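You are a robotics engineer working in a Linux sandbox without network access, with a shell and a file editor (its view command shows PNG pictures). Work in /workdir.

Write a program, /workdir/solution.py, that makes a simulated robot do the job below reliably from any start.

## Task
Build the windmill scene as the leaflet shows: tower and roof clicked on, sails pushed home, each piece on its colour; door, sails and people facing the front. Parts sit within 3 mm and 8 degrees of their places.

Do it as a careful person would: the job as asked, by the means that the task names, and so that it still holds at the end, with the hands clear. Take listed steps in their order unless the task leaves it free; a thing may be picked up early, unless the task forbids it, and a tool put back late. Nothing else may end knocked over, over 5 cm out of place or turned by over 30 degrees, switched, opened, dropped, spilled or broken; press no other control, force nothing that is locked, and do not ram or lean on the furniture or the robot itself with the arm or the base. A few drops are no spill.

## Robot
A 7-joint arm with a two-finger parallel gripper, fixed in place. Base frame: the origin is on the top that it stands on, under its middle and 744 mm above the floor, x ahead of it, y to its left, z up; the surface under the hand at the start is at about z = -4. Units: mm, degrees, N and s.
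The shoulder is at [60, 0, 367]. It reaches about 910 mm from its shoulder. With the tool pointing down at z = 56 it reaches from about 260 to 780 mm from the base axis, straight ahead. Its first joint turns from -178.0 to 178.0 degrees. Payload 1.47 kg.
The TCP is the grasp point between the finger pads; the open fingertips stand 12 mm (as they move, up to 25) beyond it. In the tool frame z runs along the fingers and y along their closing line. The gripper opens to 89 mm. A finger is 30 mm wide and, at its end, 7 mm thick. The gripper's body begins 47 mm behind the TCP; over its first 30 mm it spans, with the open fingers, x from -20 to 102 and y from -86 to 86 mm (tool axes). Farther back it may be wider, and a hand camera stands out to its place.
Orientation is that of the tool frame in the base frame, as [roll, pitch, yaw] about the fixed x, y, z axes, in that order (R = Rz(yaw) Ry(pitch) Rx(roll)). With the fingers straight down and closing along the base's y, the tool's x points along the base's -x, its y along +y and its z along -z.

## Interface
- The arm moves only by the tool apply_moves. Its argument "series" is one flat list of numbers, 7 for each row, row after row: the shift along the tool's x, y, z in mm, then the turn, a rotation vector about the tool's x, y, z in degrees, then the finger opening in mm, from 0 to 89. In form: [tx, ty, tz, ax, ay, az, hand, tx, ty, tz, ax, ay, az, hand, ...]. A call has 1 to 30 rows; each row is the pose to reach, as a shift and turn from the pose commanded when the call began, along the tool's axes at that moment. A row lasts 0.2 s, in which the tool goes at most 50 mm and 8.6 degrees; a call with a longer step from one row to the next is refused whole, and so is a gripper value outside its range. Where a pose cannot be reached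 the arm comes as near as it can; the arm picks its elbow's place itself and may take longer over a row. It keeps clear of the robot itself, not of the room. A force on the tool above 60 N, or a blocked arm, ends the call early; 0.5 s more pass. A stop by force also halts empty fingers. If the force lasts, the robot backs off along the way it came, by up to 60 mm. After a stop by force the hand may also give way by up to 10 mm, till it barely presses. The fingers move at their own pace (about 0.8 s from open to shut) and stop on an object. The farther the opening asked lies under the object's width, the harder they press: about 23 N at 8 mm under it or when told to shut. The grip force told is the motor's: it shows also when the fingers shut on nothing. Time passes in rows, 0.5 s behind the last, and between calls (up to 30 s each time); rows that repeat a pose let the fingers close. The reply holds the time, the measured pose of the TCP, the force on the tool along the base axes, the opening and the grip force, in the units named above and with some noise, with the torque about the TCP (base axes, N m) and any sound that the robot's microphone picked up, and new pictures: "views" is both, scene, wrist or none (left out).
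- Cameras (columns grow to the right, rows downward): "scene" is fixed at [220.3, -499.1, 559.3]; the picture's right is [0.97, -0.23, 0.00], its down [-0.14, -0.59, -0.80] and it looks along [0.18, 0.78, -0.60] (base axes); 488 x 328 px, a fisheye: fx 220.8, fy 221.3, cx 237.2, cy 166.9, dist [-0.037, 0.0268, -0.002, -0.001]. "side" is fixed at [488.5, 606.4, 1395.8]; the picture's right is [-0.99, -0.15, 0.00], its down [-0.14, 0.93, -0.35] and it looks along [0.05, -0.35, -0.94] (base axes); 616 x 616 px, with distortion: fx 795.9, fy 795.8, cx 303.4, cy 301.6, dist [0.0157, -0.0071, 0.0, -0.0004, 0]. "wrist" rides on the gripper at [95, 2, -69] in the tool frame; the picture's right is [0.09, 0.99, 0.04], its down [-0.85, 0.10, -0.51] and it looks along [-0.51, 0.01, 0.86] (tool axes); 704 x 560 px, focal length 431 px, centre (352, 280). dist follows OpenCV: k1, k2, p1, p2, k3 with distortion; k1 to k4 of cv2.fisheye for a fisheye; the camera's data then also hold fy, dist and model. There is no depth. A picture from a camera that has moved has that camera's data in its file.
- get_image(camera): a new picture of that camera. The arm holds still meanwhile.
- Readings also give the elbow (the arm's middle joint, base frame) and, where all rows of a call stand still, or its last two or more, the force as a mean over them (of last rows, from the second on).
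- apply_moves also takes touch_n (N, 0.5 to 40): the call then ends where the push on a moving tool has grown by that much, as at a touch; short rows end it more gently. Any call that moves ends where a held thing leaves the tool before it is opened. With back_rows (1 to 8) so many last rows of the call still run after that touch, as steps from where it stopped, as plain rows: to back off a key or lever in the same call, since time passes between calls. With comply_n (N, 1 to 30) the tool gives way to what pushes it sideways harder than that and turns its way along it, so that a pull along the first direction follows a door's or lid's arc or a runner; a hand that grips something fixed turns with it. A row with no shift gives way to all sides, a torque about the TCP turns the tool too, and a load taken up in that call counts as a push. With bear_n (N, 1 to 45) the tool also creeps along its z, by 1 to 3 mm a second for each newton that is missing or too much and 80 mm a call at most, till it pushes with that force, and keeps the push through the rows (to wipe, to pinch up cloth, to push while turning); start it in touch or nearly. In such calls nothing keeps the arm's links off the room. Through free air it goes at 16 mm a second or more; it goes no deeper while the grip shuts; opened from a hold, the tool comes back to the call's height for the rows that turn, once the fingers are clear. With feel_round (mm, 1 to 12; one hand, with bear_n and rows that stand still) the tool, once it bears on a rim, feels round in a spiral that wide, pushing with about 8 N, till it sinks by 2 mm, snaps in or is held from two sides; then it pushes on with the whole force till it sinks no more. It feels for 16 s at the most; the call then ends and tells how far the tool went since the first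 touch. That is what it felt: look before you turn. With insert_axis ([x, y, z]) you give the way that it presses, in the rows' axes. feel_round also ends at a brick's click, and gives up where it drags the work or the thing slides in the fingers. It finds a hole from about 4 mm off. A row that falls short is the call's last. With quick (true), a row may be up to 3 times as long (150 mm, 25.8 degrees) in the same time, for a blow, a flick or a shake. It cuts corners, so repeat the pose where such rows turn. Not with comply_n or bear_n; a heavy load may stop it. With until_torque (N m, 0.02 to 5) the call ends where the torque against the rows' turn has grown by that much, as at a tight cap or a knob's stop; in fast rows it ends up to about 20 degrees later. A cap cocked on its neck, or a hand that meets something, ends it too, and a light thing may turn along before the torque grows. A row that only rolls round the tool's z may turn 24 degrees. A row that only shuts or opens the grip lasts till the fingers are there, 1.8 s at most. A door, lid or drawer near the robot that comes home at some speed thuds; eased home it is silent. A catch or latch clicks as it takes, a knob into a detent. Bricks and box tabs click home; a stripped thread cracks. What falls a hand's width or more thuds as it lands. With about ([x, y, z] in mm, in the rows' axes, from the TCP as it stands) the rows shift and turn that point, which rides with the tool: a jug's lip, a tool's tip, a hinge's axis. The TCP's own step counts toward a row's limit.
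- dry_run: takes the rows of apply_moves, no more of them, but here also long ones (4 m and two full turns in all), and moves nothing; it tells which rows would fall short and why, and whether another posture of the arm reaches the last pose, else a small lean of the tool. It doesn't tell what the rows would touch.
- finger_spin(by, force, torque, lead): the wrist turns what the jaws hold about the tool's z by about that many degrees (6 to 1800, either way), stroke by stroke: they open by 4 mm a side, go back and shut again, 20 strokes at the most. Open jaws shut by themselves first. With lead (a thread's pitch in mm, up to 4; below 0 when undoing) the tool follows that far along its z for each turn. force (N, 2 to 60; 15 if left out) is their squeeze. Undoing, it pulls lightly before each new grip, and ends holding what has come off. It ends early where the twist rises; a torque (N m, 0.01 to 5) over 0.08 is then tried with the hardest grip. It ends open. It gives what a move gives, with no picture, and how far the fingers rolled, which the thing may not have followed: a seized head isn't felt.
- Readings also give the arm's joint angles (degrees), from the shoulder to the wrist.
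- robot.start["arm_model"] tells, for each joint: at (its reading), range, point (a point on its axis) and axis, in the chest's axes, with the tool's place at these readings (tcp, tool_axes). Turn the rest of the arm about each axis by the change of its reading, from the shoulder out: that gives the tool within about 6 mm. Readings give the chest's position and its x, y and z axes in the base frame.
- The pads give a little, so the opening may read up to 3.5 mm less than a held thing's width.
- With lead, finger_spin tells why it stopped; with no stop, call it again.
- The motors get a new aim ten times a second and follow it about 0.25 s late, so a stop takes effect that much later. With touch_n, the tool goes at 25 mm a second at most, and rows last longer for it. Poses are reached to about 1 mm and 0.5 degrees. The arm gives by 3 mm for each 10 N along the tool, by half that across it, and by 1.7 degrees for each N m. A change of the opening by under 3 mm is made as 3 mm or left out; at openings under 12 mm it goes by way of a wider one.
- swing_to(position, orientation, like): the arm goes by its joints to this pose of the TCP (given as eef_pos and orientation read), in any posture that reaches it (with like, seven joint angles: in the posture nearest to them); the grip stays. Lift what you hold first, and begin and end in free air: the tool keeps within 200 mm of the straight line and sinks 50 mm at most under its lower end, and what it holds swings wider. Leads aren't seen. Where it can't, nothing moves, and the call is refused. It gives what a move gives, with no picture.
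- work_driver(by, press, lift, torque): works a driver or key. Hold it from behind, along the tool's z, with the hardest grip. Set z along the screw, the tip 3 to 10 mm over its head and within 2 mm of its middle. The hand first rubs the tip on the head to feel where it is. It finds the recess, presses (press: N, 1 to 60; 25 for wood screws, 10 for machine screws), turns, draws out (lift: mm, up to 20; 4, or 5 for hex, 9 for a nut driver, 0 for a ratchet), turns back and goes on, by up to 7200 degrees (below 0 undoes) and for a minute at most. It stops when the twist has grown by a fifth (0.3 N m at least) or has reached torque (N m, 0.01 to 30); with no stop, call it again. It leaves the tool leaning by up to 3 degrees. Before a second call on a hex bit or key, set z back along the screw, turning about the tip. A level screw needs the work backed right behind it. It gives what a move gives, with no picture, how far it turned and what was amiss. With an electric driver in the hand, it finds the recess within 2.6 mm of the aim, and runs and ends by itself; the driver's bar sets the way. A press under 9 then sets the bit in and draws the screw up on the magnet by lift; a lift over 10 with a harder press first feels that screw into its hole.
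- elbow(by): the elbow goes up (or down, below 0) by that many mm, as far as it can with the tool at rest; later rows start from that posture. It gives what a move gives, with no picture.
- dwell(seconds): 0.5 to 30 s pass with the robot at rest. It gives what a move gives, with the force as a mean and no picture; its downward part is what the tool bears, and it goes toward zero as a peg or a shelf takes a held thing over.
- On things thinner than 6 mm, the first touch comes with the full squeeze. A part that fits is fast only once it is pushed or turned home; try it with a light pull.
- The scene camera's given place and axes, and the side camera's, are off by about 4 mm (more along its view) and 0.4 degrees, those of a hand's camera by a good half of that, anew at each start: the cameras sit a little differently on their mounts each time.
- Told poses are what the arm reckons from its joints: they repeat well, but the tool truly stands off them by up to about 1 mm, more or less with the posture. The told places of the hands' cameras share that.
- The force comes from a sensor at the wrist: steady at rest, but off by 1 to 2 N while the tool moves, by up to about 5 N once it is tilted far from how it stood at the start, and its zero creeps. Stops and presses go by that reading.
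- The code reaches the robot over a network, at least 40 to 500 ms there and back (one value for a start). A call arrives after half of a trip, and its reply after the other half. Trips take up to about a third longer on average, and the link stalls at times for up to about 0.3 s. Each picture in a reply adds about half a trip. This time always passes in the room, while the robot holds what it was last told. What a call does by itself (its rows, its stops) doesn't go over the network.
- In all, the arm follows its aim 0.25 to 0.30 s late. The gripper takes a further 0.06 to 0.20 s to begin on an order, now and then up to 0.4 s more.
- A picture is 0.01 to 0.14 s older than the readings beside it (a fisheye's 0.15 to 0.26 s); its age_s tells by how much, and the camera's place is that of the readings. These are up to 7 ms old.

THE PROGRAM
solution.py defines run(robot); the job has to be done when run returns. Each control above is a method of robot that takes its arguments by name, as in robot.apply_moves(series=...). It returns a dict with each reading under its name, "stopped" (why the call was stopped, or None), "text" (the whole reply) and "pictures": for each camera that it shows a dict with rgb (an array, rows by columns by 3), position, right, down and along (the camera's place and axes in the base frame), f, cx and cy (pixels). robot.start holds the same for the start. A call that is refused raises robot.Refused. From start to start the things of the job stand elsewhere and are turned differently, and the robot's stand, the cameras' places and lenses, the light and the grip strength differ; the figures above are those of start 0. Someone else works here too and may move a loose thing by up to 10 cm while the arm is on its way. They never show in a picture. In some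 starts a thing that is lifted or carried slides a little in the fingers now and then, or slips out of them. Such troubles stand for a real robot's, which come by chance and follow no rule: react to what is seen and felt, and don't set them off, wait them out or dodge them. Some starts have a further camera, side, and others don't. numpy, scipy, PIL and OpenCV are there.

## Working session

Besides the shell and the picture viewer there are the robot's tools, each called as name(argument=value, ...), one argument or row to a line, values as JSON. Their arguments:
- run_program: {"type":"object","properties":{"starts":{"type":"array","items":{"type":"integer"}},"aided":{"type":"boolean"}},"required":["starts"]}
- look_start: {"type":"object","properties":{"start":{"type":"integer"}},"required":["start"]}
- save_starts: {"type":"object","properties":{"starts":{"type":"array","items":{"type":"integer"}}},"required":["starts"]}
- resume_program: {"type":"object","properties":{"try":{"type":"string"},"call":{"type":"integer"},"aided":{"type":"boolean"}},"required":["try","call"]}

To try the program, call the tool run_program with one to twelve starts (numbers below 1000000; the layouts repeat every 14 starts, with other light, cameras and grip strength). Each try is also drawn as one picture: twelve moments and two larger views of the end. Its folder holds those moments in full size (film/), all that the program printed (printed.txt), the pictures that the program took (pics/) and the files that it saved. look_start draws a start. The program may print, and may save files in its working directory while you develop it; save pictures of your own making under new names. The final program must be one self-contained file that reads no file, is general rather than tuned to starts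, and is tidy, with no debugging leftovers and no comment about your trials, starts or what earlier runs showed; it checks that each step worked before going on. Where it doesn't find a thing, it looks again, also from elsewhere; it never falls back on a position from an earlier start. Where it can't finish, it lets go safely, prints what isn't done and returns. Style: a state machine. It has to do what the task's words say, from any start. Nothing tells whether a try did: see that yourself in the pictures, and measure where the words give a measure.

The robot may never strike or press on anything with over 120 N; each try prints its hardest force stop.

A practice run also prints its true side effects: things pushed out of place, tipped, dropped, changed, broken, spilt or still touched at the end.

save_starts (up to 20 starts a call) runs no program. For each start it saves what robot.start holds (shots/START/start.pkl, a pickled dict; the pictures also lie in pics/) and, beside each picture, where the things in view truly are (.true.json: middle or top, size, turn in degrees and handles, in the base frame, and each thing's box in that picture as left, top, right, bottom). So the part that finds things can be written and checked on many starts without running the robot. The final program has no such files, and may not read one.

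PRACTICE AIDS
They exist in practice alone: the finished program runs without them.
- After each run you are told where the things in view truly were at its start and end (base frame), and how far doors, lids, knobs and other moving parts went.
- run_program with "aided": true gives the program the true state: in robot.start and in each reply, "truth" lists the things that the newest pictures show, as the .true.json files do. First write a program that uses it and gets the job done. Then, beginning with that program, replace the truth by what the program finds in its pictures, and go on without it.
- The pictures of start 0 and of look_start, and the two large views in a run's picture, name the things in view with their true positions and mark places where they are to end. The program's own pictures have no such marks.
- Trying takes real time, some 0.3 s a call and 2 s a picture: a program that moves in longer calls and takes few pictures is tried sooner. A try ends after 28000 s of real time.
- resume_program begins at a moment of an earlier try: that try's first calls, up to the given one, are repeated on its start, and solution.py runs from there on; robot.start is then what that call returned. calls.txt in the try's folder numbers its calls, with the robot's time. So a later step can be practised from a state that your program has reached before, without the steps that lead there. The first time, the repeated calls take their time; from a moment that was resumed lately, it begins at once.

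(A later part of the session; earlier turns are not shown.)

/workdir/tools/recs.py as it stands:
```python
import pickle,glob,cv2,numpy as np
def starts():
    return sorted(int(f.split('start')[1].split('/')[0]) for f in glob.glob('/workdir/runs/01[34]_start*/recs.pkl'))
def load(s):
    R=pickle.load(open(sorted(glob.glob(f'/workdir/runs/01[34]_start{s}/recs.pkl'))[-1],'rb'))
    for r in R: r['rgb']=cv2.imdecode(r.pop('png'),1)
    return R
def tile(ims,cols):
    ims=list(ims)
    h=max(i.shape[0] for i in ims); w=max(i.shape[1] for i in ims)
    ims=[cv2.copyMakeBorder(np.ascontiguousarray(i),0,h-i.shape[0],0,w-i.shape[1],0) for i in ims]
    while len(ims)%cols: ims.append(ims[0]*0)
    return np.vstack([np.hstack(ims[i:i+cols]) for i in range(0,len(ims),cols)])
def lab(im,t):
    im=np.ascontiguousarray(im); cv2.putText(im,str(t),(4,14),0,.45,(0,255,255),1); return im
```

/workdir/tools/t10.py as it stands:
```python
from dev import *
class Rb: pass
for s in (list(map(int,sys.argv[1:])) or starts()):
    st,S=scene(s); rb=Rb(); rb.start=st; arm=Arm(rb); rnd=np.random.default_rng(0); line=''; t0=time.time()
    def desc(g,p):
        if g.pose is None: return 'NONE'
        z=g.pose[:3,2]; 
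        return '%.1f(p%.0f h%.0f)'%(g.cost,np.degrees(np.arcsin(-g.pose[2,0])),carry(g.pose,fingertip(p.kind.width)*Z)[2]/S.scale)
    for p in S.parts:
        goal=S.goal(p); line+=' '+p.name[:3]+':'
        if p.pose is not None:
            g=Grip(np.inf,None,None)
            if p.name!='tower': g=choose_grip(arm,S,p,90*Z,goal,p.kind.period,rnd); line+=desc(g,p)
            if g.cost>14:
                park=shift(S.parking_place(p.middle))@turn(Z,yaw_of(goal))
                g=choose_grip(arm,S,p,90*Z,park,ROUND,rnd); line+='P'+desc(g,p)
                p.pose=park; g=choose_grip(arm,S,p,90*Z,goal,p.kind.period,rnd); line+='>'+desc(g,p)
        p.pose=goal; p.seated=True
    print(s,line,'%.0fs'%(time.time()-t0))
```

```bash
cd /workdir && cat src/05_paint.py src/10_shape.py src/20_view.py; cd tools; timeout 500 python t10.py 0 1 2 3 4 5 6 7 8 9 10 11 12 13 | cut -c1-170
```

```text
# ---------------------------------------------------------------- colours

# RGB of each paint in a picture that is balanced on the table top.
COLOURS = {
    "table": (80, 100, 92), "plaster": (113, 103, 72), "hollow": (70, 64, 45), "stone": (122, 117, 93),
    "door": (20, 44, 77), "black": (28, 31, 33), "timber": (38, 30, 23), "tile": (108, 55, 38),
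    "brass": (49, 43, 18), "axle": (100, 85, 42), "knob": (68, 26, 22), "spar": (56, 41, 31),
    "cloth": (102, 101, 87), "green spot": (26, 54, 31), "green": (24, 42, 25), "brown": (44, 33, 27),
    "red": (80, 26, 28), "yellow": (90, 76, 27), "sacking": (82, 74, 38), "slate": (26, 28, 28),
    "white": (112, 116, 109), "purple": (49, 33, 76), "blue": (24, 42, 82), "water": (30, 50, 67),
    "linen": (86, 86, 76), "skin": (78, 61, 46), "grey": (58, 66, 69), "felt": (35, 33, 31),
    "straw": (127, 112, 61), "bread": (66, 50, 29), "lilac": (78, 70, 101), "jug": (33, 60, 40),
    "wool": (104, 106, 94),
}
PAINT = {name: index for index, name in enumerate(COLOURS)}
TABLE = PAINT["table"]
DARK = 8                # added to every colour, so that the grain of dark ones counts less


def tone_of(rgb):
    """Logarithmic brightness, and a tint of red against green and blue against both."""
    mix = np.float32([[1 / 3, 1, -0.5], [1 / 3, -1, -0.5], [1 / 3, 0, 1]])
    return np.log(np.asarray(rgb, np.float32) + DARK) @ mix


TONES = tone_of(list(COLOURS.values()))


def colour_code(rgb):
    """Sorts colours into 16 steps of brightness and 64 x 64 tints, finest near the table's."""
    tone = tone_of(rgb) - TONES[TABLE]
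    light = np.clip(11 + 5 * tone[..., 0], 0, 15).astype(np.uint16)
    tint = np.clip(32 + 9 * np.arcsinh(10 * tone[..., 1:]), 0, 63).astype(np.uint16)
    return (light * 64 + tint[..., 0]) * 64 + tint[..., 1]


def likeness_table():
    """How like each paint each coded colour is, from 0 to 1; a last row stands for no paint."""
    steps = np.indices((16, 64, 64), np.float32).reshape(3, -1).T + 0.5
    light, tint = TONES[TABLE, 0] + (steps[:, 0] - 11) / 5, TONES[TABLE, 1:] + np.sinh((steps[:, 1:] - 32) / 9) / 10
    likeness = np.zeros((len(TONES) + 1, len(steps)), np.float32)
    for row, tone in zip(likeness, TONES):
        shade = np.maximum(light - tone[0] - 0.3, 0) / 0.25 + np.maximum(tone[0] - light - 0.6, 0) / 0.35
        strength, hue, off = norm(tone[1:]), unit(tone[1:]), tint - tone[1:]
        row[:] = np.exp(-0.5 * (shade ** 2 + (off @ hue / (0.12 + 0.2 * strength)) ** 2
                                + (off @ [hue[1], -hue[0]] / (0.09 + 0.16 * strength)) ** 2))
    likeness[TABLE] *= np.exp(-(norm(tint - TONES[TABLE, 1:]) / (0.04 + 1.7 * np.exp(-light))) ** 4)
    return np.where(np.arange(len(likeness))[:, None] == TABLE, likeness, likeness * (1 - likeness[TABLE]))


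LIKENESS = likeness_table()

# ---------------------------------------------------------------- shapes

Faces = namedtuple("Faces", "middle normal area paint across along")
Edges = namedtuple("Edges", "middle tangent left_normal right_normal left_paint right_paint convex")


def pick(rows, chosen):
    return type(rows)(*(column[chosen] for column in rows))


def joined(tables):
    return type(tables[0])(*map(np.concatenate, zip(*tables)))


def skin(grid, paints, closed):
    """Faces and edges of a grid of corner points; a closed grid wraps round."""
    across = (grid[1:, 1:] + grid[1:, :-1] - grid[:-1, 1:] - grid[:-1, :-1]) / 2
    along = (grid[1:, 1:] - grid[1:, :-1] + grid[:-1, 1:] - grid[:-1, :-1]) / 2
    middle = (grid[1:, 1:] + grid[1:, :-1] + grid[:-1, 1:] + grid[:-1, :-1]) / 4
    normal = np.cross(across, along)
    area, normal = norm(normal), unit(normal)
    paint = np.broadcast_to([PAINT[name] for name in paints], area.shape)
    faces = Faces(*(a.reshape(area.size, *a.shape[2:]) for a in (middle, normal, area, paint, across, along)))
    edges = []
    for axis, sense in ((0, 1), (1, -1)):
        corner, n, p = (np.moveaxis(a, axis, 0) for a in (grid, normal, paint))
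        if closed and axis == 0:
            corner, n, p = corner[:-1], np.concatenate([n[-1:], n]), np.concatenate([p[-1:], p])
        else:
            bare = np.full_like(p[:1], -1)
            n, p = np.concatenate([-n[:1], n, -n[-1:]]), np.concatenate([bare, p, bare])
        tangent = sense * (corner[:, 1:] - corner[:, :-1])
        convex = dot(np.cross(n[:-1], n[1:]), tangent) > -1e-9
        table = Edges((corner[:, 1:] + corner[:, :-1]) / 2, tangent, n[:-1], n[1:], p[:-1], p[1:], convex)
        edges.append(pick(table, norm(tangent) > 0.2))
    return faces, joined(edges)


def resampled(corners, step):
    """A polyline cut into short pieces: their ends, and the side that each lies on."""
    corners = np.asarray(corners, float)
    counts = np.maximum(1, np.round(norm(np.diff(corners, axis=0)) / step + 0.01)).astype(int)
    ends = [np.linspace(a, b, n, endpoint=False) for a, b, n in zip(corners, corners[1:], counts)]
    return np.vstack(ends + [corners[-1:]]), np.repeat(np.arange(len(counts)), counts)


def lathe(*profile, at=(0, 0, 0), axis=Z, arc=180, step=1.3):
    """A turned surface: (radius, height) corners from below, with paints named between them."""
    corners, paints = [], []
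    for item in profile:
        if isinstance(item, str):
            paint = item
        else:
            corners.append(item)
            paints.append(paint)
    line, side = resampled(corners, step)
    count = max(2, round(arc / 180 * max(12, 8 * round(line[:, 0].max() * 0.77 / step))))
    spokes = heading(np.linspace(-90 - arc, -90 + arc, count + 1))
    grid = spokes[:, None] * line[:, :1] + Z * line[:, 1:]
    return skin(carry(shift(at) @ swivel(Z, axis), grid), np.array(paints[1:])[side], arc == 180)


def rod(paint, a, b, radius):
    length = norm(np.subtract(b, a))
    return lathe(paint, (0, 0), (radius, 0), (radius, length), (0, length), at=a, axis=np.subtract(b, a))


def sheet(paint, corner, across, along, step=1.5):
    """A flat rectangle that faces along across x along."""
    u, v = (np.linspace(0, 1, 1 + max(1, round(norm(side) / step + 0.01))) for side in (across, along))
    return skin(np.add(corner, u[:, None, None] * across + v[:, None] * np.asarray(along)), [paint], False)


def plank(paint, corner, wide, thick, long):
    """A box whose three sides, in this order, are right-handed."""
    rim = resampled(np.array([(-1, -1), (1, -1), (1, 1), (-1, 1), (-1, -1)]) @ [wide, thick] / 2, 1.5)[0]
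    size, run = np.array([(0, 0), *((1, share) for share in np.linspace(0, 1, 24)), (0, 1)]).T[..., None]
    return skin(corner + (wide + thick) / 2 + size * rim[:, None] + run * long, [paint], True)


def globe(count):
    """Directions spread evenly all round."""
    z = (1 - (2 * np.arange(count) + 1) / count)[:, None]
    return heading(137.508 * np.arange(count)) * np.sqrt(1 - z * z) + z * Z


SIGHTS = globe(150)


class Shape:
    """What a thing looks like above the depth it is sunk to: coloured patches, edges, and cells that block the view."""

    def __init__(self, skins, scale, sunk=-1):
        faces, edges = (joined(tables) for tables in zip(*skins))
        faces = faces._replace(middle=scale * faces.middle, across=scale * faces.across, along=scale * faces.along)
        edges = edges._replace(middle=scale * edges.middle, tangent=scale * edges.tangent)
        self.edges = pick(edges, edges.middle[:, 2] > scale * sunk)
        self.patches = self.thinned(pick(faces, faces.middle[:, 2] > scale * sunk))
        self.pieces = [scale * piece.middle[(piece.middle @ SIGHTS.T).argmax(0)] for piece, _ in skins]
        self.hull = faces.middle[np.unique(np.round(faces.middle / 3), axis=0, return_index=True)[1]]
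        self.cell = cell = scale / 2
        self.low = faces.middle.min(0) - 8 * cell
        self.cells = np.full(((faces.middle.max(0) - self.low) / cell + 9).astype(int), -1, np.int8)
        grid = np.linspace(-0.5, 0.5, 2 + int(1.3 * max(norm(faces.across).max(), norm(faces.along).max()) / cell))
        for u, v, depth in product(grid, grid, (2.2, 1.1)):
            inside = faces.middle + u * faces.across + v * faces.along - depth * cell * faces.normal
            self.cells.flat[self.cell_of(inside.T)] = faces.paint
        self.march = cell * np.arange(1, min(max(self.cells.shape), 110), 1.2)

    @staticmethod
    def thinned(faces):
        """A sample of the faces in which small coloured areas weigh more than their share."""
        random, sample = np.random.default_rng(0), []
        for paint in np.unique(faces.paint):
            own = pick(faces, faces.paint == paint)
            weight = (own.area.sum() / faces.area.sum()) ** 0.6
            count = int(40 + 300 * weight)
            chosen = random.choice(len(own.area), count, p=own.area / own.area.sum())
            sample.append(pick(own, chosen)._replace(area=np.full(count, weight / count)))
        return joined(sample)

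    def cell_of(self, coordinates):
        index = [((values - low) / self.cell).astype(int) for values, low in zip(coordinates, self.low)]
        return np.ravel_multi_index(index, self.cells.shape, mode="clip")

    def paint_met(self, starts, directions):
        """The first paint that each ray meets, or -1."""
        met = self.cells.take(self.cell_of(a[:, None] + np.outer(b, self.march) for a, b in zip(starts.T, directions.T)))
        return met[np.arange(len(met)), (met >= 0).argmax(1)]

    def patches_seen(self, eye, patches):
        """Those of the patches that an eye sees, with their areas foreshortened."""
        to_eye = unit(eye - patches.middle)
        facing = dot(to_eye, patches.normal)
        seen = pick(patches._replace(area=patches.area * facing), facing > 0.2)
        return pick(seen, self.paint_met(seen.middle + self.cell * seen.normal, to_eye[facing > 0.2]) < 0)

    @cached_property
    def samples(self):
        """For each of the sights, the places and paints of some patches that are in view from there."""
        random, places, paints = np.random.default_rng(0), [], []
        for sight in SIGHTS:
            seen = self.patches_seen(1e4 * sight, self.patches)
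            seen = seen if len(seen.area) else self.patches
            share = np.cumsum(seen.area) / seen.area.sum()
            chosen = np.searchsorted(share, (random.permutation(90) + 0.5) / 90)
            places.append(seen.middle[chosen])
            paints.append(seen.paint[chosen])
        return np.float32(places), np.array(paints)

    def outline_seen(self, eye):
        """The edges at which an eye sees the colour change, and the paints to their left and right."""
        e = self.edges
        to_eye = unit(eye - e.middle)
        left = np.where(dot(e.left_normal, to_eye) > 0, e.left_paint, -1)
        right = np.where(dot(e.right_normal, to_eye) > 0, e.right_paint, -1)
        index = np.flatnonzero((left != right) & (e.convex | (np.minimum(left, right) >= 0)))
        e, to_eye, left, right = pick(e, index), to_eye[index], left[index], right[index]
        side = (left < 0).astype(float) - (right < 0)
        outward = unit(unit(np.cross(to_eye, e.tangent)) * side[:, None] + (e.left_normal + e.right_normal) / 4)
        probe = e.middle + 1.3 * self.cell * outward
        behind = self.paint_met(probe, -to_eye)
        left, right = np.where(left < 0, behind, left), np.where(right < 0, behind, right)
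        seen = (self.paint_met(probe + self.cell * to_eye, to_eye) < 0) & (left != right)
        return index[seen], left[seen], right[seen]


# ---------------------------------------------------------------- pictures

Matches = namedtuple("Matches", "point pixel normal length merit")
Fit = namedtuple("Fit", "numbers support")
Sighting = namedtuple("Sighting", "pose quality")


def camera_pose(picture):
    pose = shift(picture["position"])
    pose[:3, :3] = Rotation.from_matrix(np.stack([picture[k] for k in ("right", "down", "along")], 1)).as_matrix()
    return pose


class View:
    """One picture of the wrist camera.  Its methods take points in the camera's frame."""

    def __init__(self, camera, picture, opening):
        self.camera, self.told, self.rgb = camera, camera_pose(picture), picture["rgb"]
        self.focal, self.centre = picture["f"], np.array([picture["cx"], picture["cy"]]) - 0.5
        self.tool = self.told @ inverse(camera.mount)
        self.clear = np.pad(np.ones(np.subtract(self.rgb.shape[:2], 6), np.uint8), 3)
        for box in finger_boxes(opening):
            self.cover(carry(inverse(self.pose) @ self.tool, box_corners(box)))

    @property
    def pose(self):
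        return self.told @ self.camera.fix

    def colours(self):
        return cv2.GaussianBlur(np.float32(self.rgb), (0, 0), 0.8) * np.float32(self.camera.gain)

    @cached_property
    def codes(self):
        return colour_code(self.colours())

    def tinted(self, points, paint):
        """This view with its tint shifted a little, so that these points look more like the paint."""
        view, colours = copy(self), self.colours() + DARK
        seen = colours.reshape(-1, 3)[self.index(points[self.shows(points)])]
        if len(seen):
            change = np.log(np.add(list(COLOURS.values())[paint], DARK) / np.median(seen, 0))
            view.codes = colour_code(colours * np.exp(np.clip(change - change.mean(), -0.1, 0.1)) - DARK)
        return view

    def pixels(self, points):
        return self.centre + self.focal * points[..., :2] / np.maximum(points[..., 2:], 1)

    def cover(self, points):
        """Marks the outline of a convex thing as telling nothing about what is looked for."""
        if points[:, 2].min() > 5:
            cv2.fillConvexPoly(self.clear, cv2.convexHull(np.int32(np.round(self.pixels(points)))), 0)

    def behind(self, things):
        """This view with things, pairs of a shape and its pose, covered."""
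        self.codes
        view = copy(self)
        view.clear = self.clear.copy()
        for shape, pose in things:
            for piece in shape.pieces:
                view.cover(carry(inverse(self.pose) @ pose, piece))
        view.clear = cv2.erode(view.clear, np.ones((5, 5), np.uint8))
        return view

    def index(self, points):
        """The numbers of the pixels that show these points; beyond the border, those of the border."""
        zoom = self.focal / np.maximum(points[..., 2], 1)
        column, row = (np.clip(points[..., i] * zoom + float(self.centre[i] + 0.5), 0, count - 1).astype(np.int32)
                       for i, count in enumerate(self.clear.shape[::-1]))
        return row * self.clear.shape[1] + column

    def shows(self, points):
        return self.clear.take(self.index(points)) > 0

    def sample(self, points, paint):
        """Whether each point is in clear view, and how like the paint it looks."""
        index = self.index(points)
        clear = self.clear.take(index)
        return clear, clear * LIKENESS[paint, self.codes.take(index)]

    def match_outline(self, shape, frame, reach):
        """For each outline edge in view, the best fitting change of colour within reach pixels of it."""
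        index, left, right = shape.outline_seen(origin(inverse(frame)))
        point, tangent = shape.edges.middle[index], shape.edges.tangent[index]
        pixel = self.pixels(carry(frame, point))
        run = self.pixels(carry(frame, point + tangent / 2)) - self.pixels(carry(frame, point - tangent / 2))
        shown = self.shows(carry(frame, point)) & (norm(run) > 0.1)
        point, left, right, pixel, run = (a[shown] for a in (point, left, right, pixel, run))
        normal, length = unit(run)[:, ::-1] * [-1, 1], np.minimum(norm(run), 4)
        if not len(point):
            return Matches(point, pixel, normal, length, length)
        steps = np.arange(-reach - 2, reach + 2.1, 0.5)
        line = pixel[:, None] + steps[:, None] * normal[:, None]
        colour = np.mean([cv2.remap(self.rgb, np.float32(line + k * unit(run)[:, None]), None, cv2.INTER_LINEAR)
                          for k in (-1, 0, 1)], 0, np.float32) * np.float32(self.camera.gain)
        change = colour[:, 5:-1] - colour[:, 1:-5]
        shade = unit(colour[:, 3:-3] + 4)
        slope = norm(2 * change - 1.55 * shade * dot(change, shade)[..., None])
        before, here, after = slope[:, :-2], slope[:, 1:-1], slope[:, 2:]
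        contrast = here / (colour[:, 4:-4].mean(2) + 25)
        code, agreement = colour_code(colour), 0
        for paint, own, other in ((left, code[:, :-8], code[:, 8:]), (right, code[:, 8:], code[:, :-8])):
            agreement = agreement + LIKENESS[paint[:, None], own] * (1 - 0.8 * LIKENESS[paint[:, None], other])
        agreement /= ((left >= 0).astype(int) + (right >= 0))[:, None]
        merit = (here >= before) * (here > after) * contrast ** 2 / (contrast ** 2 + 0.12 ** 2) * np.sqrt(0.02 + agreement)
        row, best = np.arange(len(point)), (merit * np.exp(-0.5 * (steps[4:-4] / reach) ** 2)).argmax(1)
        before, here, after = before[row, best], here[row, best], after[row, best]
        fine = np.clip(0.25 * (after - before) / np.maximum(2 * here - before - after, 1e-6), -0.25, 0.25)
        return Matches(point, pixel + (steps[4:-4][best] + fine)[:, None] * normal, normal, length, merit[row, best])


def fit_outline(shape, views, frames_for, spread, reaches):
    """Finds the numbers for which frames_for(numbers), the shape's frames in the cameras, suit the pictures.

    The numbers are expected within their spread of zero, but clear pictures overrule that.
    """
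    spread = np.asarray(spread, float)
    numbers = np.zeros(len(spread))
    for reach in reaches:
        frames = frames_for(numbers)
        slopes = np.array([(frames_for(numbers + step) - frames) / 1e-4 for step in 1e-4 * np.eye(len(spread))])
        matches = [view.match_outline(shape, frame, reach) for view, frame in zip(views, frames)]
        rows, misses = [], []
        for view, frame, slope, match in zip(views, frames, slopes.swapaxes(0, 1), matches):
            local = carry(frame, match.point)
            pull = np.c_[match.normal, -dot(match.normal, local[:, :2]) / local[:, 2]] * view.focal / local[:, 2:]
            rows.append(dot(carry(slope, match.point), pull).T)
            misses.append(dot(match.pixel - view.pixels(local), match.normal))
        rows, misses, match = np.vstack(rows), np.concatenate(misses), joined(matches)
        step = 0 * numbers
        for tolerance in np.maximum(reach / np.arange(2, 8), 0.5):
            trust = match.length * match.merit / (1 + ((misses - rows @ step) / tolerance) ** 2)
            prior = 4 / (spread ** 2 + (numbers + step) ** 2 / 4)
            information = (rows.T * trust) @ rows + np.diag(prior)
            step = np.linalg.solve(information, (rows.T * trust) @ misses - prior * numbers)
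        numbers = numbers + step
    support = match.length * match.merit @ np.exp(-0.5 * (misses - rows @ step) ** 2) / (match.length.sum() + 20)
    return Fit(numbers, support)


SPOKES = np.float32(heading(np.arange(0, 360, 30))[:, :2])


def resemblance(shape, views, poses, least_seen=0.7):
    """How well the pictures agree with each pose, from 0 to 1: the right paints within the outline, and not round it."""
    total, weight = np.zeros((2, len(poses)))
    for view in views:
        frames = np.float32(inverse(view.pose) @ poses)
        sight = (np.einsum("ni,nij->nj", origin(frames), frames[:, :3, :3]) @ SIGHTS.T).argmin(1)
        places, paints = (table[sight] for table in shape.samples)
        points = carry(frames, places)
        clear, like = view.sample(points, paints)
        rim = np.arange(len(poses))[:, None], (SPOKES @ view.pixels(points).swapaxes(1, 2)).argmax(2)
        spill = view.sample(points[rim] + np.pad(7 * SPOKES, ((0, 0), (0, 1))), paints[rim])
        total += like.mean(1) * (1 - 0.8 * spill[1].sum(1) / (spill[0].sum(1) + 1))
        weight += clear.mean(1)
    return total / np.maximum(weight, least_seen)


def sight(shape, views, pose, pivot, spread, reaches=(5, 3, 2)):
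    """The pose near this one that suits the pictures best, and how well they bear out its outline and paints."""
    if not views:
        return Sighting(pose, 0)
    cameras = inverse(np.array([view.pose for view in views]))
    fit = fit_outline(shape, views, lambda twist: cameras @ twisted(pose, twist, pivot), spread, reaches)
    pose = twisted(pose, fit.numbers, pivot)
    return Sighting(pose, np.sqrt(fit.support * resemblance(shape, views, pose[None], 0.3)[0]))


def climb(shape, views, poses, middle, jitter):
    """Improves the best of some poses by ever smaller random steps.  Gives the best found, and its resemblance."""
    random, scores = np.random.default_rng(0), resemblance(shape, views, poses)
    for count, size in ((8, 1), (8, 0.8), (5, 0.6), (3, 0.45), (2, 0.3), (1, 0.2)):
        best = np.resize(poses[np.argsort(-scores)[:count]], (120 // count, count, 4, 4))
        twists = size * np.multiply(jitter, random.normal(size=best.shape[:2] + (6,)))
        twists[0] = 0
        tried = twisted(best, twists, shift(carry(best, middle)))
        scores = resemblance(shape, views, tried.reshape(-1, 4, 4)).reshape(-1, count)
        poses, scores = tried[scores.argmax(0), np.arange(count)], scores.max(0)
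    return poses[0], scores[0]


def spun(kind, pose):
    """The pose; for the sails, which spin easily, also others that are turned about their axis."""
    return pose @ turn(Z, np.arange(-42, 43, 6) if kind.period == 90 else [0])


def painted(shape, paints, view, pose):
    """The patches of some paints that a view sees, placed in its camera's frame; their areas are shares of them all."""
    patches, frame = pick(shape.patches, np.isin(shape.patches.paint, paints)), inverse(view.pose) @ pose
    seen = shape.patches_seen(origin(inverse(frame)), patches)
    return seen._replace(middle=carry(frame, seen.middle), area=seen.area / patches.area.sum())


def front_evidence(kind, view, poses):
    """For each pose, how far a picture shows the marks of the front just where they would be."""
    back, *marks = kind.marks
    if kind.press:
        view = view.tinted(painted(kind.shape, back, view, poses[0]).middle, back)
    evidence = np.zeros(len(poses))
    for row, pose in enumerate(poses):
        seen = painted(kind.shape, marks, view, pose)
        clear, like = view.sample(seen.middle, seen.paint)
        evidence[row] = seen.area @ (like * like / (like + view.sample(seen.middle, back)[1] + 0.05) - 0.35 * clear)
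    return np.maximum(evidence, 0.3 * evidence)Traceback (most recent call last):
  File "/workdir/tools/t10.py", line 4, in <module>
    st,S=scene(s); rb=Rb(); rb.start=st; arm=Arm(rb); rnd=np.random.default_rng(0); line=''; t0=time.time()
         ~~~~~^^^
  File "/workdir/tools/dev.py", line 32, in scene
    st=pickle.load(open(f'/workdir/shots/{s}/start.pkl','rb')); cam=Camera(st); d=pickle.load(open(f'/workdir/tmp/scene{s}.pkl','rb'))
                                                                                              ~~~~^^^^^^^^^^^^^^^^^^^^^^^^^^^^^^^^^^^
FileNotFoundError: [Errno 2] No such file or directory: '/workdir/tmp/scene0.pkl'
```

```bash
cd /workdir && cat tools/dev.py; ls tmp/*.pkl; cd tools; timeout 550 python t10.py | cut -c1-130
```

```text
import sys,time,pickle,glob,os
sys.path.insert(0,'/workdir/tools')
from recs import *
for _f in sorted(glob.glob('/workdir/src/*.py')): exec(compile(open(_f).read(),_f,'exec'))
np.set_printoptions(suppress=True,precision=2,linewidth=200)
def overlay(v,shape,frame,half=None,size=256,draw=True):
    idx,l,r=shape.outline_seen(origin(inverse(frame))); px=v.pixels(carry(frame,shape.edges.middle[idx]))
    c=(px.max(0)+px.min(0))/2; h=half or (px.max(0)-px.min(0)).max()/2+8; k=size/(2*h)
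    A=np.array([[k,0,-k*(c[0]-h)],[0,k,-k*(c[1]-h)]])
    im=cv2.warpAffine((255*np.clip((v.rgb*v.camera.gain)[:,:,::-1]/255,0,1)**.7).astype(np.uint8),A,(size,size),flags=cv2.INTER_CUBIC)
    if draw:
        for p in (px@A[:,:2].T+A[:,2])[v.shows(carry(frame,shape.edges.middle[idx]))]: cv2.circle(im,(int(p[0]*8),int(p[1]*8)),4,(0,255,255),-1,cv2.LINE_AA,3)
    return np.ascontiguousarray(im[::-1,::-1])
def truths(R):
    T=[]
    for r in R:
        for t in r['truth'] or []:
            if 'centre' not in t: continue
            same=[i for i,u in enumerate(T) if u['name']==t['name'] and (norm(np.subtract(u['centre'],t['centre']))<22 or any(w in t['name'] for w in ('figure','mill ','sail c','sack','well','hill')))]
            if same: T[same[0]]=t
            else: T.append(t)
    return T
def kind_of(name):
    for k in ('hill','tower','roof','cypress','sack','well','miller','shepherd','drummer','lavender seller','water carrier'):
        if k in name and any(w in name for w in('figure','mill ','clay','plaster')): return k
    if name=='sail cross': return 'sails'
class Cam: pass
def shapes():
    SH={'hill':Shape(hill_skins()),'tower':Shape(tower_skins()),'roof':Shape(roof_skins()),'sails':Shape(sails_skins()),'cypress':Shape(cypress_skins()),'sack':Shape(sack_skins()),'well':Shape(well_skins())}
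    SH.update({k:Shape(figure_skins(*v)) for k,v in FIGURES.items()}); return SH
def scene(s):
    st=pickle.load(open(f'/workdir/shots/{s}/start.pkl','rb')); cam=Camera(st); d=pickle.load(open(f'/workdir/tmp/scene{s}.pkl','rb'))
    cam.fix,cam.gain=d['fix'],d['gain']; S=Scene(cam)
    for k in ('scale','table','zone','open','walls','clutter'): setattr(S,k,d[k])
    S.hill.pose=d['hill']; S.hill.kind=hill_kind(S.scale); S.lay_out_parts()
    for p,q in zip(S.parts,d["poses"]): p.set_loose(q)
    return st,S
def truth_of(p,T):
    return min([t for t in T if kind_of(t['name'])==p.name.replace('left ','').replace('right ','')],key=lambda t:norm((p.middle-t['centre'])[:2]))
def rundir(s): return s if '_' in str(s) and os.path.isdir(str(s)) else os.path.dirname(sorted(glob.glob(f'/workdir/runs/{s}/views.pkl' if '_' in str(s) else f'/workdir/runs/*_start{s}/views.pkl'))[-1])
def pics(s,want=None):
    f=open(rundir(s)+'/views.pkl','rb'); out={}
    while True:
        try: p=pickle.load(f)
        except Exception: return out
        if want is None or p['n'] in want: p['rgb']=cv2.imdecode(p['jpg'],1)
        del p['jpg']; out[p['n']]=p
def view_of(p,ref=None):
    c=Cam(); r=ref or p; c.mount,c.fix,c.gain=r['mount'],r['fix'],r['gain']; return View(c,p,p['w'])
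def survey_of(s):
    log=open(rundir(s)+'/log.txt').read().split('   hill ')[0]; n=log.count('  pic ')
    P=pics(s,range(n+7)); ref=P[n]; V=[view_of(P[i],ref) for i in range(n)]; c=V[0].camera
    S=Scene(c); S.scale,S.table=ref['scale'],ref['table']; S.hill.kind=hill_kind(S.scale); S.hill.set_loose(ref['poses']['hill'][0]); S.lay_out_parts()
    for v in V: v.camera=c
    for p in S.parts:
        if p.name in ref['poses']: p.set_loose(ref['poses'][p.name][0])
    return P,V,S
def plan_image(S,V,extra=None):
    g=PLAN+S.table*Z; acc=np.zeros(PLAN.shape); cnt=np.zeros(PLAN.shape[:2])
    for v in V:
        q=carry(inverse(v.pose),g); ok=v.shows(q); acc[ok]+=v.rgb.reshape(-1,3)[v.index(q[ok])]*v.camera.gain; cnt+=ok
    im=(255*np.clip(acc/np.maximum(cnt,1)[...,None]/255,0,1)**.7)[...,::-1].astype(np.uint8)
    pts=S.points() if extra is None else extra; pts=pts[np.argsort(pts[:,2])]
    im[cell_at(pts)]=cv2.applyColorMap(np.uint8(np.clip(pts[:,2]/1.6,0,255))[:,None],cv2.COLORMAP_JET)[:,0]
    return np.ascontiguousarray(im[::-1,::-1])
tmp/cal9s.pkl
tmp/colsamp.pkl
tmp/front.pkl
tmp/leaf.pkl
tmp/rows.pkl
tmp/sails.pkl
tmp/scene14.pkl
tmp/scene15.pkl
tmp/scene16.pkl
tmp/scene17.pkl
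tmp/scene18.pkl
tmp/scene19.pkl
tmp/scene20.pkl
tmp/scene21.pkl
tmp/scene22.pkl
tmp/scene23.pkl
tmp/scene24.pkl
tmp/scene25.pkl
tmp/scene26.pkl
tmp/scene27.pkl
tmp/scene30.pkl
tmp/scene31.pkl
tmp/truefit.pkl
14  tow:P8.2(p-60 h34)>1.9(p-0 h48) roo:0.8(p-0 h11) sai:4.3(p-60 h38) lef:6.1(p-0 h36) rig:1.6(p30 h24) dru:4.5(p30 h29) she:3.0(
15  tow:P4.5(p45 h43)>1.7(p30 h40) roo:0.8(p-8 h11) sai: lef:1.7(p30 h24) rig:5.8(p-45 h18) dru: she:2.5(p17 h28) sac:4.2(p30 h11)
16  tow:P4.1(p45 h43)>1.9(p30 h40) roo:0.7(p-0 h11) sai:7.2(p-75 h41) lef:2.3(p30 h24) rig:1.6(p30 h24) dru:1.7(p-0 h27) she:2.7(p
17  tow:P5.7(p-60 h44)>2.0(p-0 h48) roo:1.0(p-8 h11) sai:6.5(p60 h38) lef:4.0(p8 h28) rig:2.0(p30 h24) dru:1.9(p-0 h27) she:2.6(p1
18  tow:P4.0(p30 h50)>1.8(p-0 h48) roo:1.0(p-8 h11) sai:3.0(p45 h36) lef:1.8(p30 h24) rig:2.6(p30 h24) dru:2.9(p-8 h27) she:3.4(p8
19  tow:P15.2(p-75 h33)>1.8(p30 h40) roo:3.6(p-45 h16) sai:5.8(p-75 h41) lef:1.6(p30 h24) rig:1.4(p30 h24) dru:2.5(p8 h27) she:3.3
20  tow:P5.7(p60 h44)>1.8(p-0 h48) roo:1.1(p8 h11) sai:3.5(p-60 h38) lef:1.8(p30 h24) rig:1.5(p30 h24) dru:2.2(p-0 h27) she:3.0(p1
21  tow:P7.9(p60 h44)>1.8(p-0 h48) roo:0.8(p-0 h11) sai:4.1(p45 h36) lef:3.2(p30 h20) rig:1.6(p30 h24) dru:2.3(p-8 h27) she:NONEP2
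22  tow:P9.8(p60 h38)>1.7(p-0 h48) roo:0.8(p8 h11) sai:3.5(p60 h39) lef:2.4(p17 h20) rig:1.4(p30 h24) dru:2.0(p-0 h27) she:3.2(p17
23  tow:P4.8(p60 h44)>1.7(p-0 h48) roo:0.8(p-0 h11) sai:3.1(p45 h36) lef:2.2(p30 h24) rig:1.4(p30 h24) dru:2.1(p8 h27) she:3.8(p8 
24  tow:P4.0(p45 h42)>1.8(p-0 h48) roo:0.7(p-0 h11) sai:3.1(p45 h36) lef:2.7(p17 h20) rig:1.9(p30 h24) dru:2.4(p-8 h27) she:2.6(p1
25  tow:P7.2(p-75 h46)>1.8(p-0 h48) roo:1.7(p17 h12) sai:5.8(p-75 h40) lef:4.1(p45 h26) rig:1.7(p30 h24) dru:2.6(p-0 h27) she:2.4(
26  tow:P5.6(p-60 h45)>1.9(p8 h48) roo:0.6(p-0 h11) sai:3.9(p45 h36) lef:3.2(p17 h20) rig:1.5(p30 h24) dru:3.1(p17 h28) she:2.8(p1
27  tow:P5.0(p30 h48)>2.3(p17 h49) roo:0.8(p-0 h11) sai:2.9(p45 h36) lef:2.1(p30 h24) rig:1.8(p30 h24) dru:2.1(p-0 h27) she:3.3(p1
30  tow:P13.8(p-75 h38)>1.8(p30 h40) roo:0.7(p-0 h11) sai:7.5(p-75 h41) lef:2.3(p30 h24) rig:1.5(p17 h23) dru:1.7(p-0 h27) she:3.4
31  tow:P5.7(p-60 h44)>2.0(p-0 h48) roo:1.1(p8 h11) sai:9.1(p-45 h36) lef:4.5(p8 h28) rig:1.6(p30 h24) dru:1.9(p-0 h27) she:2.7(p1
```

run_program(
  starts=[58,59,60,61,62,63,64,65],
  aided=true,
)

```text
start 58: the program ran to its end; ended at 1254 s after 738 calls; force stops 0; side effects: none; picture: runs/019_start58/film.png
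truly, at the start (base frame, mm): plaster hill middle [549.0, -268.0, 5.0], turned 93.0 degrees; sail cross middle [732.0, -418.0, 35.0], turned -107.0 degrees; clay cypress middle [180.0, -331.0, 46.0], turned 178.0 degrees; clay cypress middle [105.0, -252.0, 46.0], turned -139.0 degrees; brown shepherd figure middle [122.0, -336.0, 27.0], turned 43.0 degrees; red drummer figure middle [-12.0, -493.0, 27.0], turned 27.0 degrees; clay well middle [127.0, -407.0, 8.0], turned -1.0 degrees; clay sack middle [394.0, -107.0, 15.0], turned 28.0 degrees; white miller figure middle [-4.0, -348.0, 27.0], turned 78.0 degrees; purple lavender seller figure middle [358.0, -320.0, 27.0], turned 98.0 degrees; blue water carrier figure middle [48.0, -292.0, 27.0], turned 103.0 degrees; mill tower middle [732.0, -254.0, 20.0], turned 83.0 degrees; mill roof middle [724.0, -66.0, 26.0], turned -118.0 degrees
truly, at the end (base frame, mm): plaster hill middle [551.0, -267.0, 5.0], turned 93.0 degrees; sail cross middle [545.0, -327.0, 134.0], turned -88.0 degrees; clay cypress middle [512.0, -400.0, 62.0], turned 37.0 degrees; clay cypress middle [496.0, -141.0, 62.0], turned -35.0 degrees; brown shepherd figure middle [505.0, -254.0, 43.0], turned 93.0 degrees; red drummer figure middle [501.0, -198.0, 43.0], turned 92.0 degrees; clay well middle [546.0, -162.0, 24.0], turned 150.0 degrees; clay sack middle [605.0, -394.0, 31.0], turned 28.0 degrees; white miller figure middle [598.0, -248.0, 43.0], turned 93.0 degrees; purple lavender seller figure middle [595.0, -191.0, 43.0], turned 96.0 degrees; blue water carrier figure middle [592.0, -135.0, 43.0], turned 94.0 degrees; mill tower middle [521.0, -328.0, 64.0], turned 93.0 degrees; mill roof middle [521.0, -328.0, 144.0],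 turned 93.0 degrees

start 59: the program ran to its end; ended at 1360 s after 655 calls; force stops 0; side effects: none; picture: runs/019_start59/film.png
truly, at the start (base frame, mm): plaster hill middle [564.0, 73.0, 4.0], turned -143.0 degrees; sail cross middle [803.0, 278.0, 24.0], turned 105.0 degrees; clay cypress middle [377.0, -133.0, 51.0], turned -142.0 degrees; clay cypress middle [510.0, -290.0, 51.0], turned -100.0 degrees; brown shepherd figure middle [299.0, -256.0, 29.0], turned 165.0 degrees; red drummer figure middle [362.0, -259.0, 29.0], turned -161.0 degrees; clay well middle [425.0, -123.0, 7.0], turned -56.0 degrees; clay sack middle [509.0, -133.0, 16.0], turned -34.0 degrees; white miller figure middle [312.0, 46.0, 29.0], turned -95.0 degrees; purple lavender seller figure middle [258.0, -168.0, 29.0], turned -92.0 degrees; blue water carrier figure middle [212.0, -6.0, 29.0], turned 57.0 degrees; mill tower middle [499.0, 270.0, 21.0], turned 16.0 degrees; mill roof middle [677.0, 380.0, 28.0], turned 82.0 degrees; sail holder middle [838.0, 209.0, 16.0], turned -117.0 degrees; leaflet middle [724.0, -136.0, 129.0], turned -139.0 degrees
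truly, at the end (base frame, mm): plaster hill middle [565.0, 72.0, 4.0], turned -144.0 degrees; sail cross middle [624.0, 102.0, 150.0], turned -59.0 degrees; clay cypress middle [715.0, 115.0, 69.0], turned -149.0 degrees; clay cypress middle [479.0, -56.0, 69.0], turned 26.0 degrees; brown shepherd figure middle [580.0, 20.0, 47.0], turned -144.0 degrees; red drummer figure middle [529.0, -19.0, 47.0], turned -145.0 degrees; clay well middle [469.0, 3.0, 25.0], turned 134.0 degrees; clay sack middle [651.0, 201.0, 34.0], turned -135.0 degrees; white miller figure middle [517.0, 104.0, 47.0], turned -145.0 degrees; purple lavender seller figure middle [466.0, 67.0, 47.0], turned -143.0 degrees; blue water carrier figure middle [416.0, 29.0, 47.0], turned -144.0 degrees; mill tower middle [640.0, 81.0, 70.0], turned -143.0 degrees; mill roof middle [640.0, 81.0, 161.0], turned -144.0 degrees

start 60: the program ran to its end; ended at 1291 s after 629 calls; force stops 0; side effects: none; picture: runs/019_start60/film.png
truly, at the start (base frame, mm): plaster hill middle [454.0, 29.0, 3.0], turned -130.0 degrees; sail cross middle [694.0, 244.0, 38.0], turned -152.0 degrees; clay cypress middle [215.0, -56.0, 51.0], turned -169.0 degrees; clay cypress middle [330.0, -245.0, 51.0], turned -113.0 degrees; brown shepherd figure middle [323.0, -189.0, 29.0], turned 114.0 degrees; red drummer figure middle [213.0, -208.0, 29.0], turned 40.0 degrees; clay well middle [230.0, -253.0, 7.0], turned -91.0 degrees; clay sack middle [190.0, -351.0, 15.0], turned -109.0 degrees; white miller figure middle [407.0, -208.0, 29.0], turned -160.0 degrees; purple lavender seller figure middle [289.0, -273.0, 29.0], turned 145.0 degrees; blue water carrier figure middle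 [327.0, 149.0, 29.0], turned 67.0 degrees; mill tower middle [382.0, 243.0, 21.0], turned -71.0 degrees; mill roof middle [593.0, 456.0, 28.0], turned -139.0 degrees; leaflet middle [635.0, -142.0, 120.0], turned -129.0 degrees
truly, at the end (base frame, mm): plaster hill middle [454.0, 29.0, 3.0], turned -130.0 degrees; sail cross middle [505.0, 74.0, 152.0], turned 50.0 degrees; clay cypress middle [591.0, 109.0, 69.0], turned -124.0 degrees; clay cypress middle [401.0, -120.0, 69.0], turned 12.0 degrees; brown shepherd figure middle [482.0, -19.0, 48.0], turned -131.0 degrees; red drummer figure middle [441.0, -68.0, 48.0], turned -129.0 degrees; clay well middle [376.0, -63.0, 25.0], turned 110.0 degrees; clay sack middle [508.0, 178.0, 34.0], turned 35.0 degrees; white miller figure middle [398.0, 50.0, 48.0], turned -129.0 degrees; purple lavender seller figure middle [358.0, 0.0, 48.0], turned -130.0 degrees; blue water carrier figure middle [316.0, -50.0, 48.0], turned -128.0 degrees; mill tower middle [526.0, 56.0, 71.0], turned -131.0 degrees; mill roof middle [526.0, 56.0, 164.0], turned -129.0 degrees

start 61: the program ran to its end; ended at 1000 s after 655 calls; force stops 0; side effects: none; picture: runs/019_start61/film.png
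truly, at the start (base frame, mm): plaster hill middle [502.0, 255.0, 6.0], turned 133.0 degrees; sail cross middle [805.0, 324.0, 36.0], turned -85.0 degrees; clay cypress middle [396.0, -94.0, 47.0], turned -152.0 degrees; clay cypress middle [271.0, 54.0, 47.0], turned -159.0 degrees; brown shepherd figure middle [460.0, 69.0, 29.0], turned 58.0 degrees; red drummer figure middle [227.0, -211.0, 29.0], turned -115.0 degrees; clay well middle [246.0, -28.0, 9.0], turned 166.0 degrees; clay sack middle [391.0, -160.0, 17.0], turned 1.0 degrees; white miller figure middle [331.0, -59.0, 29.0], turned -68.0 degrees; purple lavender seller figure middle [554.0, -1.0, 29.0], turned 130.0 degrees; blue water carrier figure middle [368.0, 133.0, 29.0], turned 175.0 degrees; mill tower middle [603.0, 404.0, 21.0], turned -162.0 degrees; mill roof middle [699.0, 537.0, 27.0], turned -90.0 degrees; sail holder middle [805.0, 324.0, 17.0], turned -109.0 degrees; leaflet middle [676.0, -93.0, 130.0], turned -136.0 degrees
truly, at the end (base frame, mm): plaster hill middle [501.0, 254.0, 6.0], turned 133.0 degrees; sail cross middle [534.0, 205.0, 134.0], turned 12.0 degrees; clay cypress middle [553.0, 127.0, 63.0], turned 134.0 degrees; clay cypress middle [380.0, 316.0, 63.0], turned -150.0 degrees; brown shepherd figure middle [457.0, 236.0, 45.0], turned 132.0 degrees; red drummer figure middle [420.0, 277.0, 45.0], turned 133.0 degrees; clay well middle [432.0, 331.0, 25.0], turned -165.0 degrees; clay sack middle [623.0, 191.0, 32.0], turned 92.0 degrees; white miller figure middle [525.0, 298.0, 45.0], turned 134.0 degrees; purple lavender seller figure middle [488.0, 339.0, 45.0], turned 133.0 degrees; blue water carrier figure middle [450.0, 381.0, 45.0], turned 132.0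 degrees; mill tower middle [516.0, 189.0, 65.0], turned 132.0 degrees; mill roof middle [516.0, 189.0, 145.0], turned 133.0 degrees

start 62: the program ran to its end; ended at 934 s after 571 calls; force stops 0; side effects: none; picture: runs/019_start62/film.png
truly, at the start (base frame, mm): plaster hill middle [210.0, 363.0, 9.0], turned 173.0 degrees; sail cross middle [511.0, 649.0, 42.0], turned 157.0 degrees; clay cypress middle [444.0, -18.0, 54.0], turned -70.0 degrees; clay cypress middle [441.0, 77.0, 54.0], turned -100.0 degrees; brown shepherd figure middle [364.0, 46.0, 34.0], turned -21.0 degrees; red drummer figure middle [420.0, 135.0, 34.0], turned -164.0 degrees; clay well middle [468.0, 293.0, 12.0], turned 142.0 degrees; clay sack middle [190.0, 20.0, 20.0], turned 109.0 degrees; white miller figure middle [304.0, 170.0, 34.0], turned -107.0 degrees; purple lavender seller figure middle [267.0, -104.0, 34.0], turned 85.0 degrees; blue water carrier figure middle [441.0, 231.0, 34.0], turned 17.0 degrees; mill tower middle [150.0, 580.0, 25.0], turned 130.0 degrees; mill roof middle [350.0, 649.0, 32.0], turned -45.0 degrees; leaflet middle [613.0, 328.0, 127.0], turned -94.0 degrees
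truly, at the end (base frame, mm): plaster hill middle [210.0, 364.0, 9.0], turned 173.0 degrees; sail cross middle [272.0, 346.0, 150.0], turned 174.0 degrees; clay cypress middle [344.0, 295.0, 72.0], turned -134.0 degrees; clay cypress middle [64.0, 331.0, 72.0], turned 29.0 degrees; brown shepherd figure middle [186.0, 317.0, 51.0], turned 173.0 degrees; red drummer figure middle [125.0, 326.0, 51.0], turned 172.0 degrees; clay well middle [97.0, 381.0, 30.0], turned 140.0 degrees; clay sack middle [357.0, 397.0, 38.0], turned -163.0 degrees; white miller figure middle [199.0, 419.0, 51.0], turned 172.0 degrees; purple lavender seller figure middle [138.0, 427.0, 51.0], turned 173.0 degrees; blue water carrier figure middle [76.0, 435.0, 51.0], turned 172.0 degrees; mill tower middle [269.0, 321.0, 73.0], turned 173.0 degrees; mill roof middle [269.0, 321.0, 161.0], turned 173.0 degrees

start 63: the program ran to its end; ended at 1364 s after 795 calls; force stops 0; side effects: none; picture: runs/019_start63/film.png
truly, at the start (base frame, mm): plaster hill middle [187.0, 452.0, 6.0], turned -2.0 degrees; sail cross middle [404.0, 659.0, 40.0], turned 68.0 degrees; clay cypress middle [202.0, 277.0, 53.0], turned -107.0 degrees; clay cypress middle [438.0, 20.0, 53.0], turned -117.0 degrees; brown shepherd figure middle [231.0, 49.0, 32.0], turned 175.0 degrees; red drummer figure middle [342.0, 57.0, 32.0], turned 6.0 degrees; clay well middle [368.0, 270.0, 9.0], turned -53.0 degrees; clay sack middle [251.0, -55.0, 18.0], turned 152.0 degrees; white miller figure middle [435.0, 256.0, 32.0], turned 170.0 degrees; purple lavender seller figure middle [344.0, 217.0, 32.0], turned -110.0 degrees; blue water carrier figure middle [110.0, 253.0, 32.0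], turned -106.0 degrees; mill tower middle [217.0, 717.0, 23.0], turned 179.0 degrees; mill roof middle [191.0, 609.0, 30.0], turned -26.0 degrees; leaflet middle [584.0, 312.0, 135.0], turned -94.0 degrees
truly, at the end (base frame, mm): plaster hill middle [187.0, 452.0, 6.0], turned -2.0 degrees; sail cross middle [120.0, 463.0, 155.0], turned 127.0 degrees; clay cypress middle [337.0, 501.0, 72.0], turned 171.0 degrees; clay cypress middle [38.0, 510.0, 72.0], turned 9.0 degrees; brown shepherd figure middle [207.0, 503.0, 50.0], turned -2.0 degrees; red drummer figure middle [273.0, 502.0, 50.0], turned -2.0 degrees; clay well middle [309.0, 446.0, 27.0], turned 121.0 degrees; clay sack middle [36.0, 401.0, 36.0], turned 115.0 degrees; white miller figure middle [206.0, 395.0, 50.0], turned -1.0 degrees; purple lavender seller figure middle [270.0, 393.0, 50.0], turned -3.0 degrees; blue water carrier figure middle [335.0, 391.0, 50.0], turned 0.0 degrees; mill tower middle [121.0, 491.0, 73.0], turned -3.0 degrees; mill roof middle [121.0, 491.0, 167.0], turned -1.0 degrees

start 64: the program ran to its end; ended at 1136 s after 659 calls; force stops 0; side effects: none; picture: runs/019_start64/film.png
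truly, at the start (base frame, mm): plaster hill middle [373.0, 332.0, 6.0], turned -92.0 degrees; sail cross middle [515.0, 599.0, 24.0], turned -178.0 degrees; clay cypress middle [266.0, 62.0, 48.0], turned -113.0 degrees; clay cypress middle [209.0, 156.0, 48.0], turned -123.0 degrees; brown shepherd figure middle [355.0, -32.0, 29.0], turned 176.0 degrees; red drummer figure middle [402.0, -120.0, 29.0], turned 78.0 degrees; clay well middle [282.0, -135.0, 9.0], turned 113.0 degrees; clay sack middle [414.0, 19.0, 17.0], turned -80.0 degrees; white miller figure middle [428.0, 102.0, 29.0], turned 28.0 degrees; purple lavender seller figure middle [294.0, -73.0, 29.0], turned -132.0 degrees; blue water carrier figure middle [359.0, 91.0, 29.0], turned -132.0 degrees; mill tower middle [331.0, 614.0, 21.0], turned -7.0 degrees; mill roof middle [201.0, 314.0, 28.0], turned 5.0 degrees; leaflet middle [607.0, 255.0, 124.0], turned -93.0 degrees
truly, at the end (base frame, mm): plaster hill middle [375.0, 333.0, 6.0], turned -92.0 degrees; sail cross middle [386.0, 392.0, 139.0], turned -124.0 degrees; clay cypress middle [428.0, 465.0, 65.0], turned -99.0 degrees; clay cypress middle [418.0, 198.0, 65.0], turned -99.0 degrees; brown shepherd figure middle [421.0, 315.0, 46.0], turned -92.0 degrees; red drummer figure middle [419.0, 256.0, 46.0], turned -92.0 degrees; clay well middle [369.0, 225.0, 25.0], turned -46.0 degrees; clay sack middle [331.0, 469.0, 33.0], turned 99.0 degrees; white miller figure middle [325.0, 318.0, 46.0], turned -92.0 degrees; purple lavender seller figure middle [322.0, 260.0, 46.0], turned -90.0 degrees; blue water carrier figure middle [321.0, 202.0, 46.0], turned -91.0 degrees; mill tower middle [410.0, 392.0, 66.0], turned -93.0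 degrees; mill roof middle [410.0, 392.0, 150.0], turned -91.0 degrees

start 65: the program ran to its end; ended at 1352 s after 694 calls; force stops 0; side effects: none; picture: runs/019_start65/film.png
truly, at the start (base frame, mm): plaster hill middle [486.0, 142.0, 4.0], turned -129.0 degrees; sail cross middle [708.0, 319.0, 36.0], turned -131.0 degrees; clay cypress middle [364.0, -151.0, 48.0], turned -115.0 degrees; clay cypress middle [434.0, -291.0, 48.0], turned -123.0 degrees; brown shepherd figure middle [478.0, -103.0, 28.0], turned -54.0 degrees; red drummer figure middle [299.0, 276.0, 28.0], turned -119.0 degrees; clay well middle [210.0, 119.0, 7.0], turned 48.0 degrees; clay sack middle [336.0, 138.0, 15.0], turned 158.0 degrees; white miller figure middle [418.0, 329.0, 28.0], turned 94.0 degrees; purple lavender seller figure middle [293.0, -44.0, 28.0], turned -81.0 degrees; blue water carrier figure middle [320.0, 214.0, 28.0], turned 130.0 degrees; mill tower middle [452.0, 429.0, 20.0], turned 175.0 degrees; mill roof middle [589.0, 353.0, 27.0], turned -34.0 degrees; leaflet middle [714.0, 3.0, 115.0], turned -130.0 degrees
truly, at the end (base frame, mm): plaster hill middle [482.0, 144.0, 4.0], turned -127.0 degrees; sail cross middle [708.0, 319.0, 36.0], turned -131.0 degrees; clay cypress middle [608.0, 225.0, 66.0], turned -14.0 degrees; clay cypress middle [437.0, 1.0, 66.0], turned -17.0 degrees; brown shepherd figure middle [510.0, 100.0, 45.0], turned -128.0 degrees; red drummer figure middle [473.0, 51.0, 45.0], turned -128.0 degrees; clay well middle [411.0, 55.0, 24.0], turned 155.0 degrees; clay sack middle [527.0, 286.0, 32.0], turned -33.0 degrees; white miller figure middle [428.0, 161.0, 45.0], turned -128.0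 degrees; purple lavender seller figure middle [392.0, 112.0, 45.0], turned -126.0 degrees; blue water carrier figure middle [355.0, 64.0, 45.0], turned -127.0 degrees; mill tower middle [548.0, 172.0, 67.0], turned -127.0 degrees; mill roof middle [548.0, 172.0, 155.0], turned -128.0 degrees
```

```bash
cd /workdir && cat tools/sum.sh tools/sec.sh; tools/sum.sh 019
```

```text
#!/bin/bash
# sum.sh runno
for d in /workdir/runs/$1_start*; do echo "## ${d##*start} (L$(( ${d##*start} % 14 )))"; grep -e SETBACK -e LOST -e CRASH -e GIVEUP -e "^END" -e "Not done" -e "is built" $d/log.txt | sed 's/SETBACK //; s/^ *//' | cut -c1-110 | uniq -c | sed 's/^ *1 //; s/^ *//' | tr '\n' '|' | cut -c1-${W:-900}; echo; done
#!/bin/bash
# sec.sh start 'regex of state header' [exclude]
d=$(ls -d /workdir/runs/*_start$1 2>/dev/null | tail -1); [ -d /workdir/runs/$1 ] && d=/workdir/runs/$1
awk -v p="$2" '/^== /{on=($0~p)} on' $d/log.txt | grep -v -E "^  pic|posture${3:+|$3}" | sed 's/apply_moves //; s/  */ /g' | cut -c1-${W:-230}
## 58 (L2)
LOST roof watch|inspect: the roof is no longer where it was|The scene is built.|END calls [738, 149] t 996 cpu 62|

## 59 (L3)
pick: there is no room to grip the tower|LOST tower watch|inspect: the tower is no longer where it was|The scene is built.|END calls [655, 145] t 967 cpu 62|

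## 60 (L4)
pick: the part slipped from the fingers|LOST tower recover|pick: the tower is no longer where it was|The scene is built.|END calls [629, 142] t 931 cpu 65|

## 61 (L5)
LOST roof watch|inspect: the roof is no longer where it was|The scene is built.|END calls [655, 149] t 762 cpu 58|

## 62 (L6)
The scene is built.|END calls [571, 123] t 698 cpu 55|

## 63 (L7)
LOST roof watch|inspect: the roof is no longer where it was|The scene is built.|END calls [795, 158] t 1031 cpu 78|

## 64 (L8)
LOST roof watch|pick: the roof is no longer where it was|The scene is built.|END calls [659, 144] t 840 cpu 59|

## 65 (L9)
4 LOST sails inspect|Not done: sails.|END calls [694, 178] t 938 cpu 64|
```

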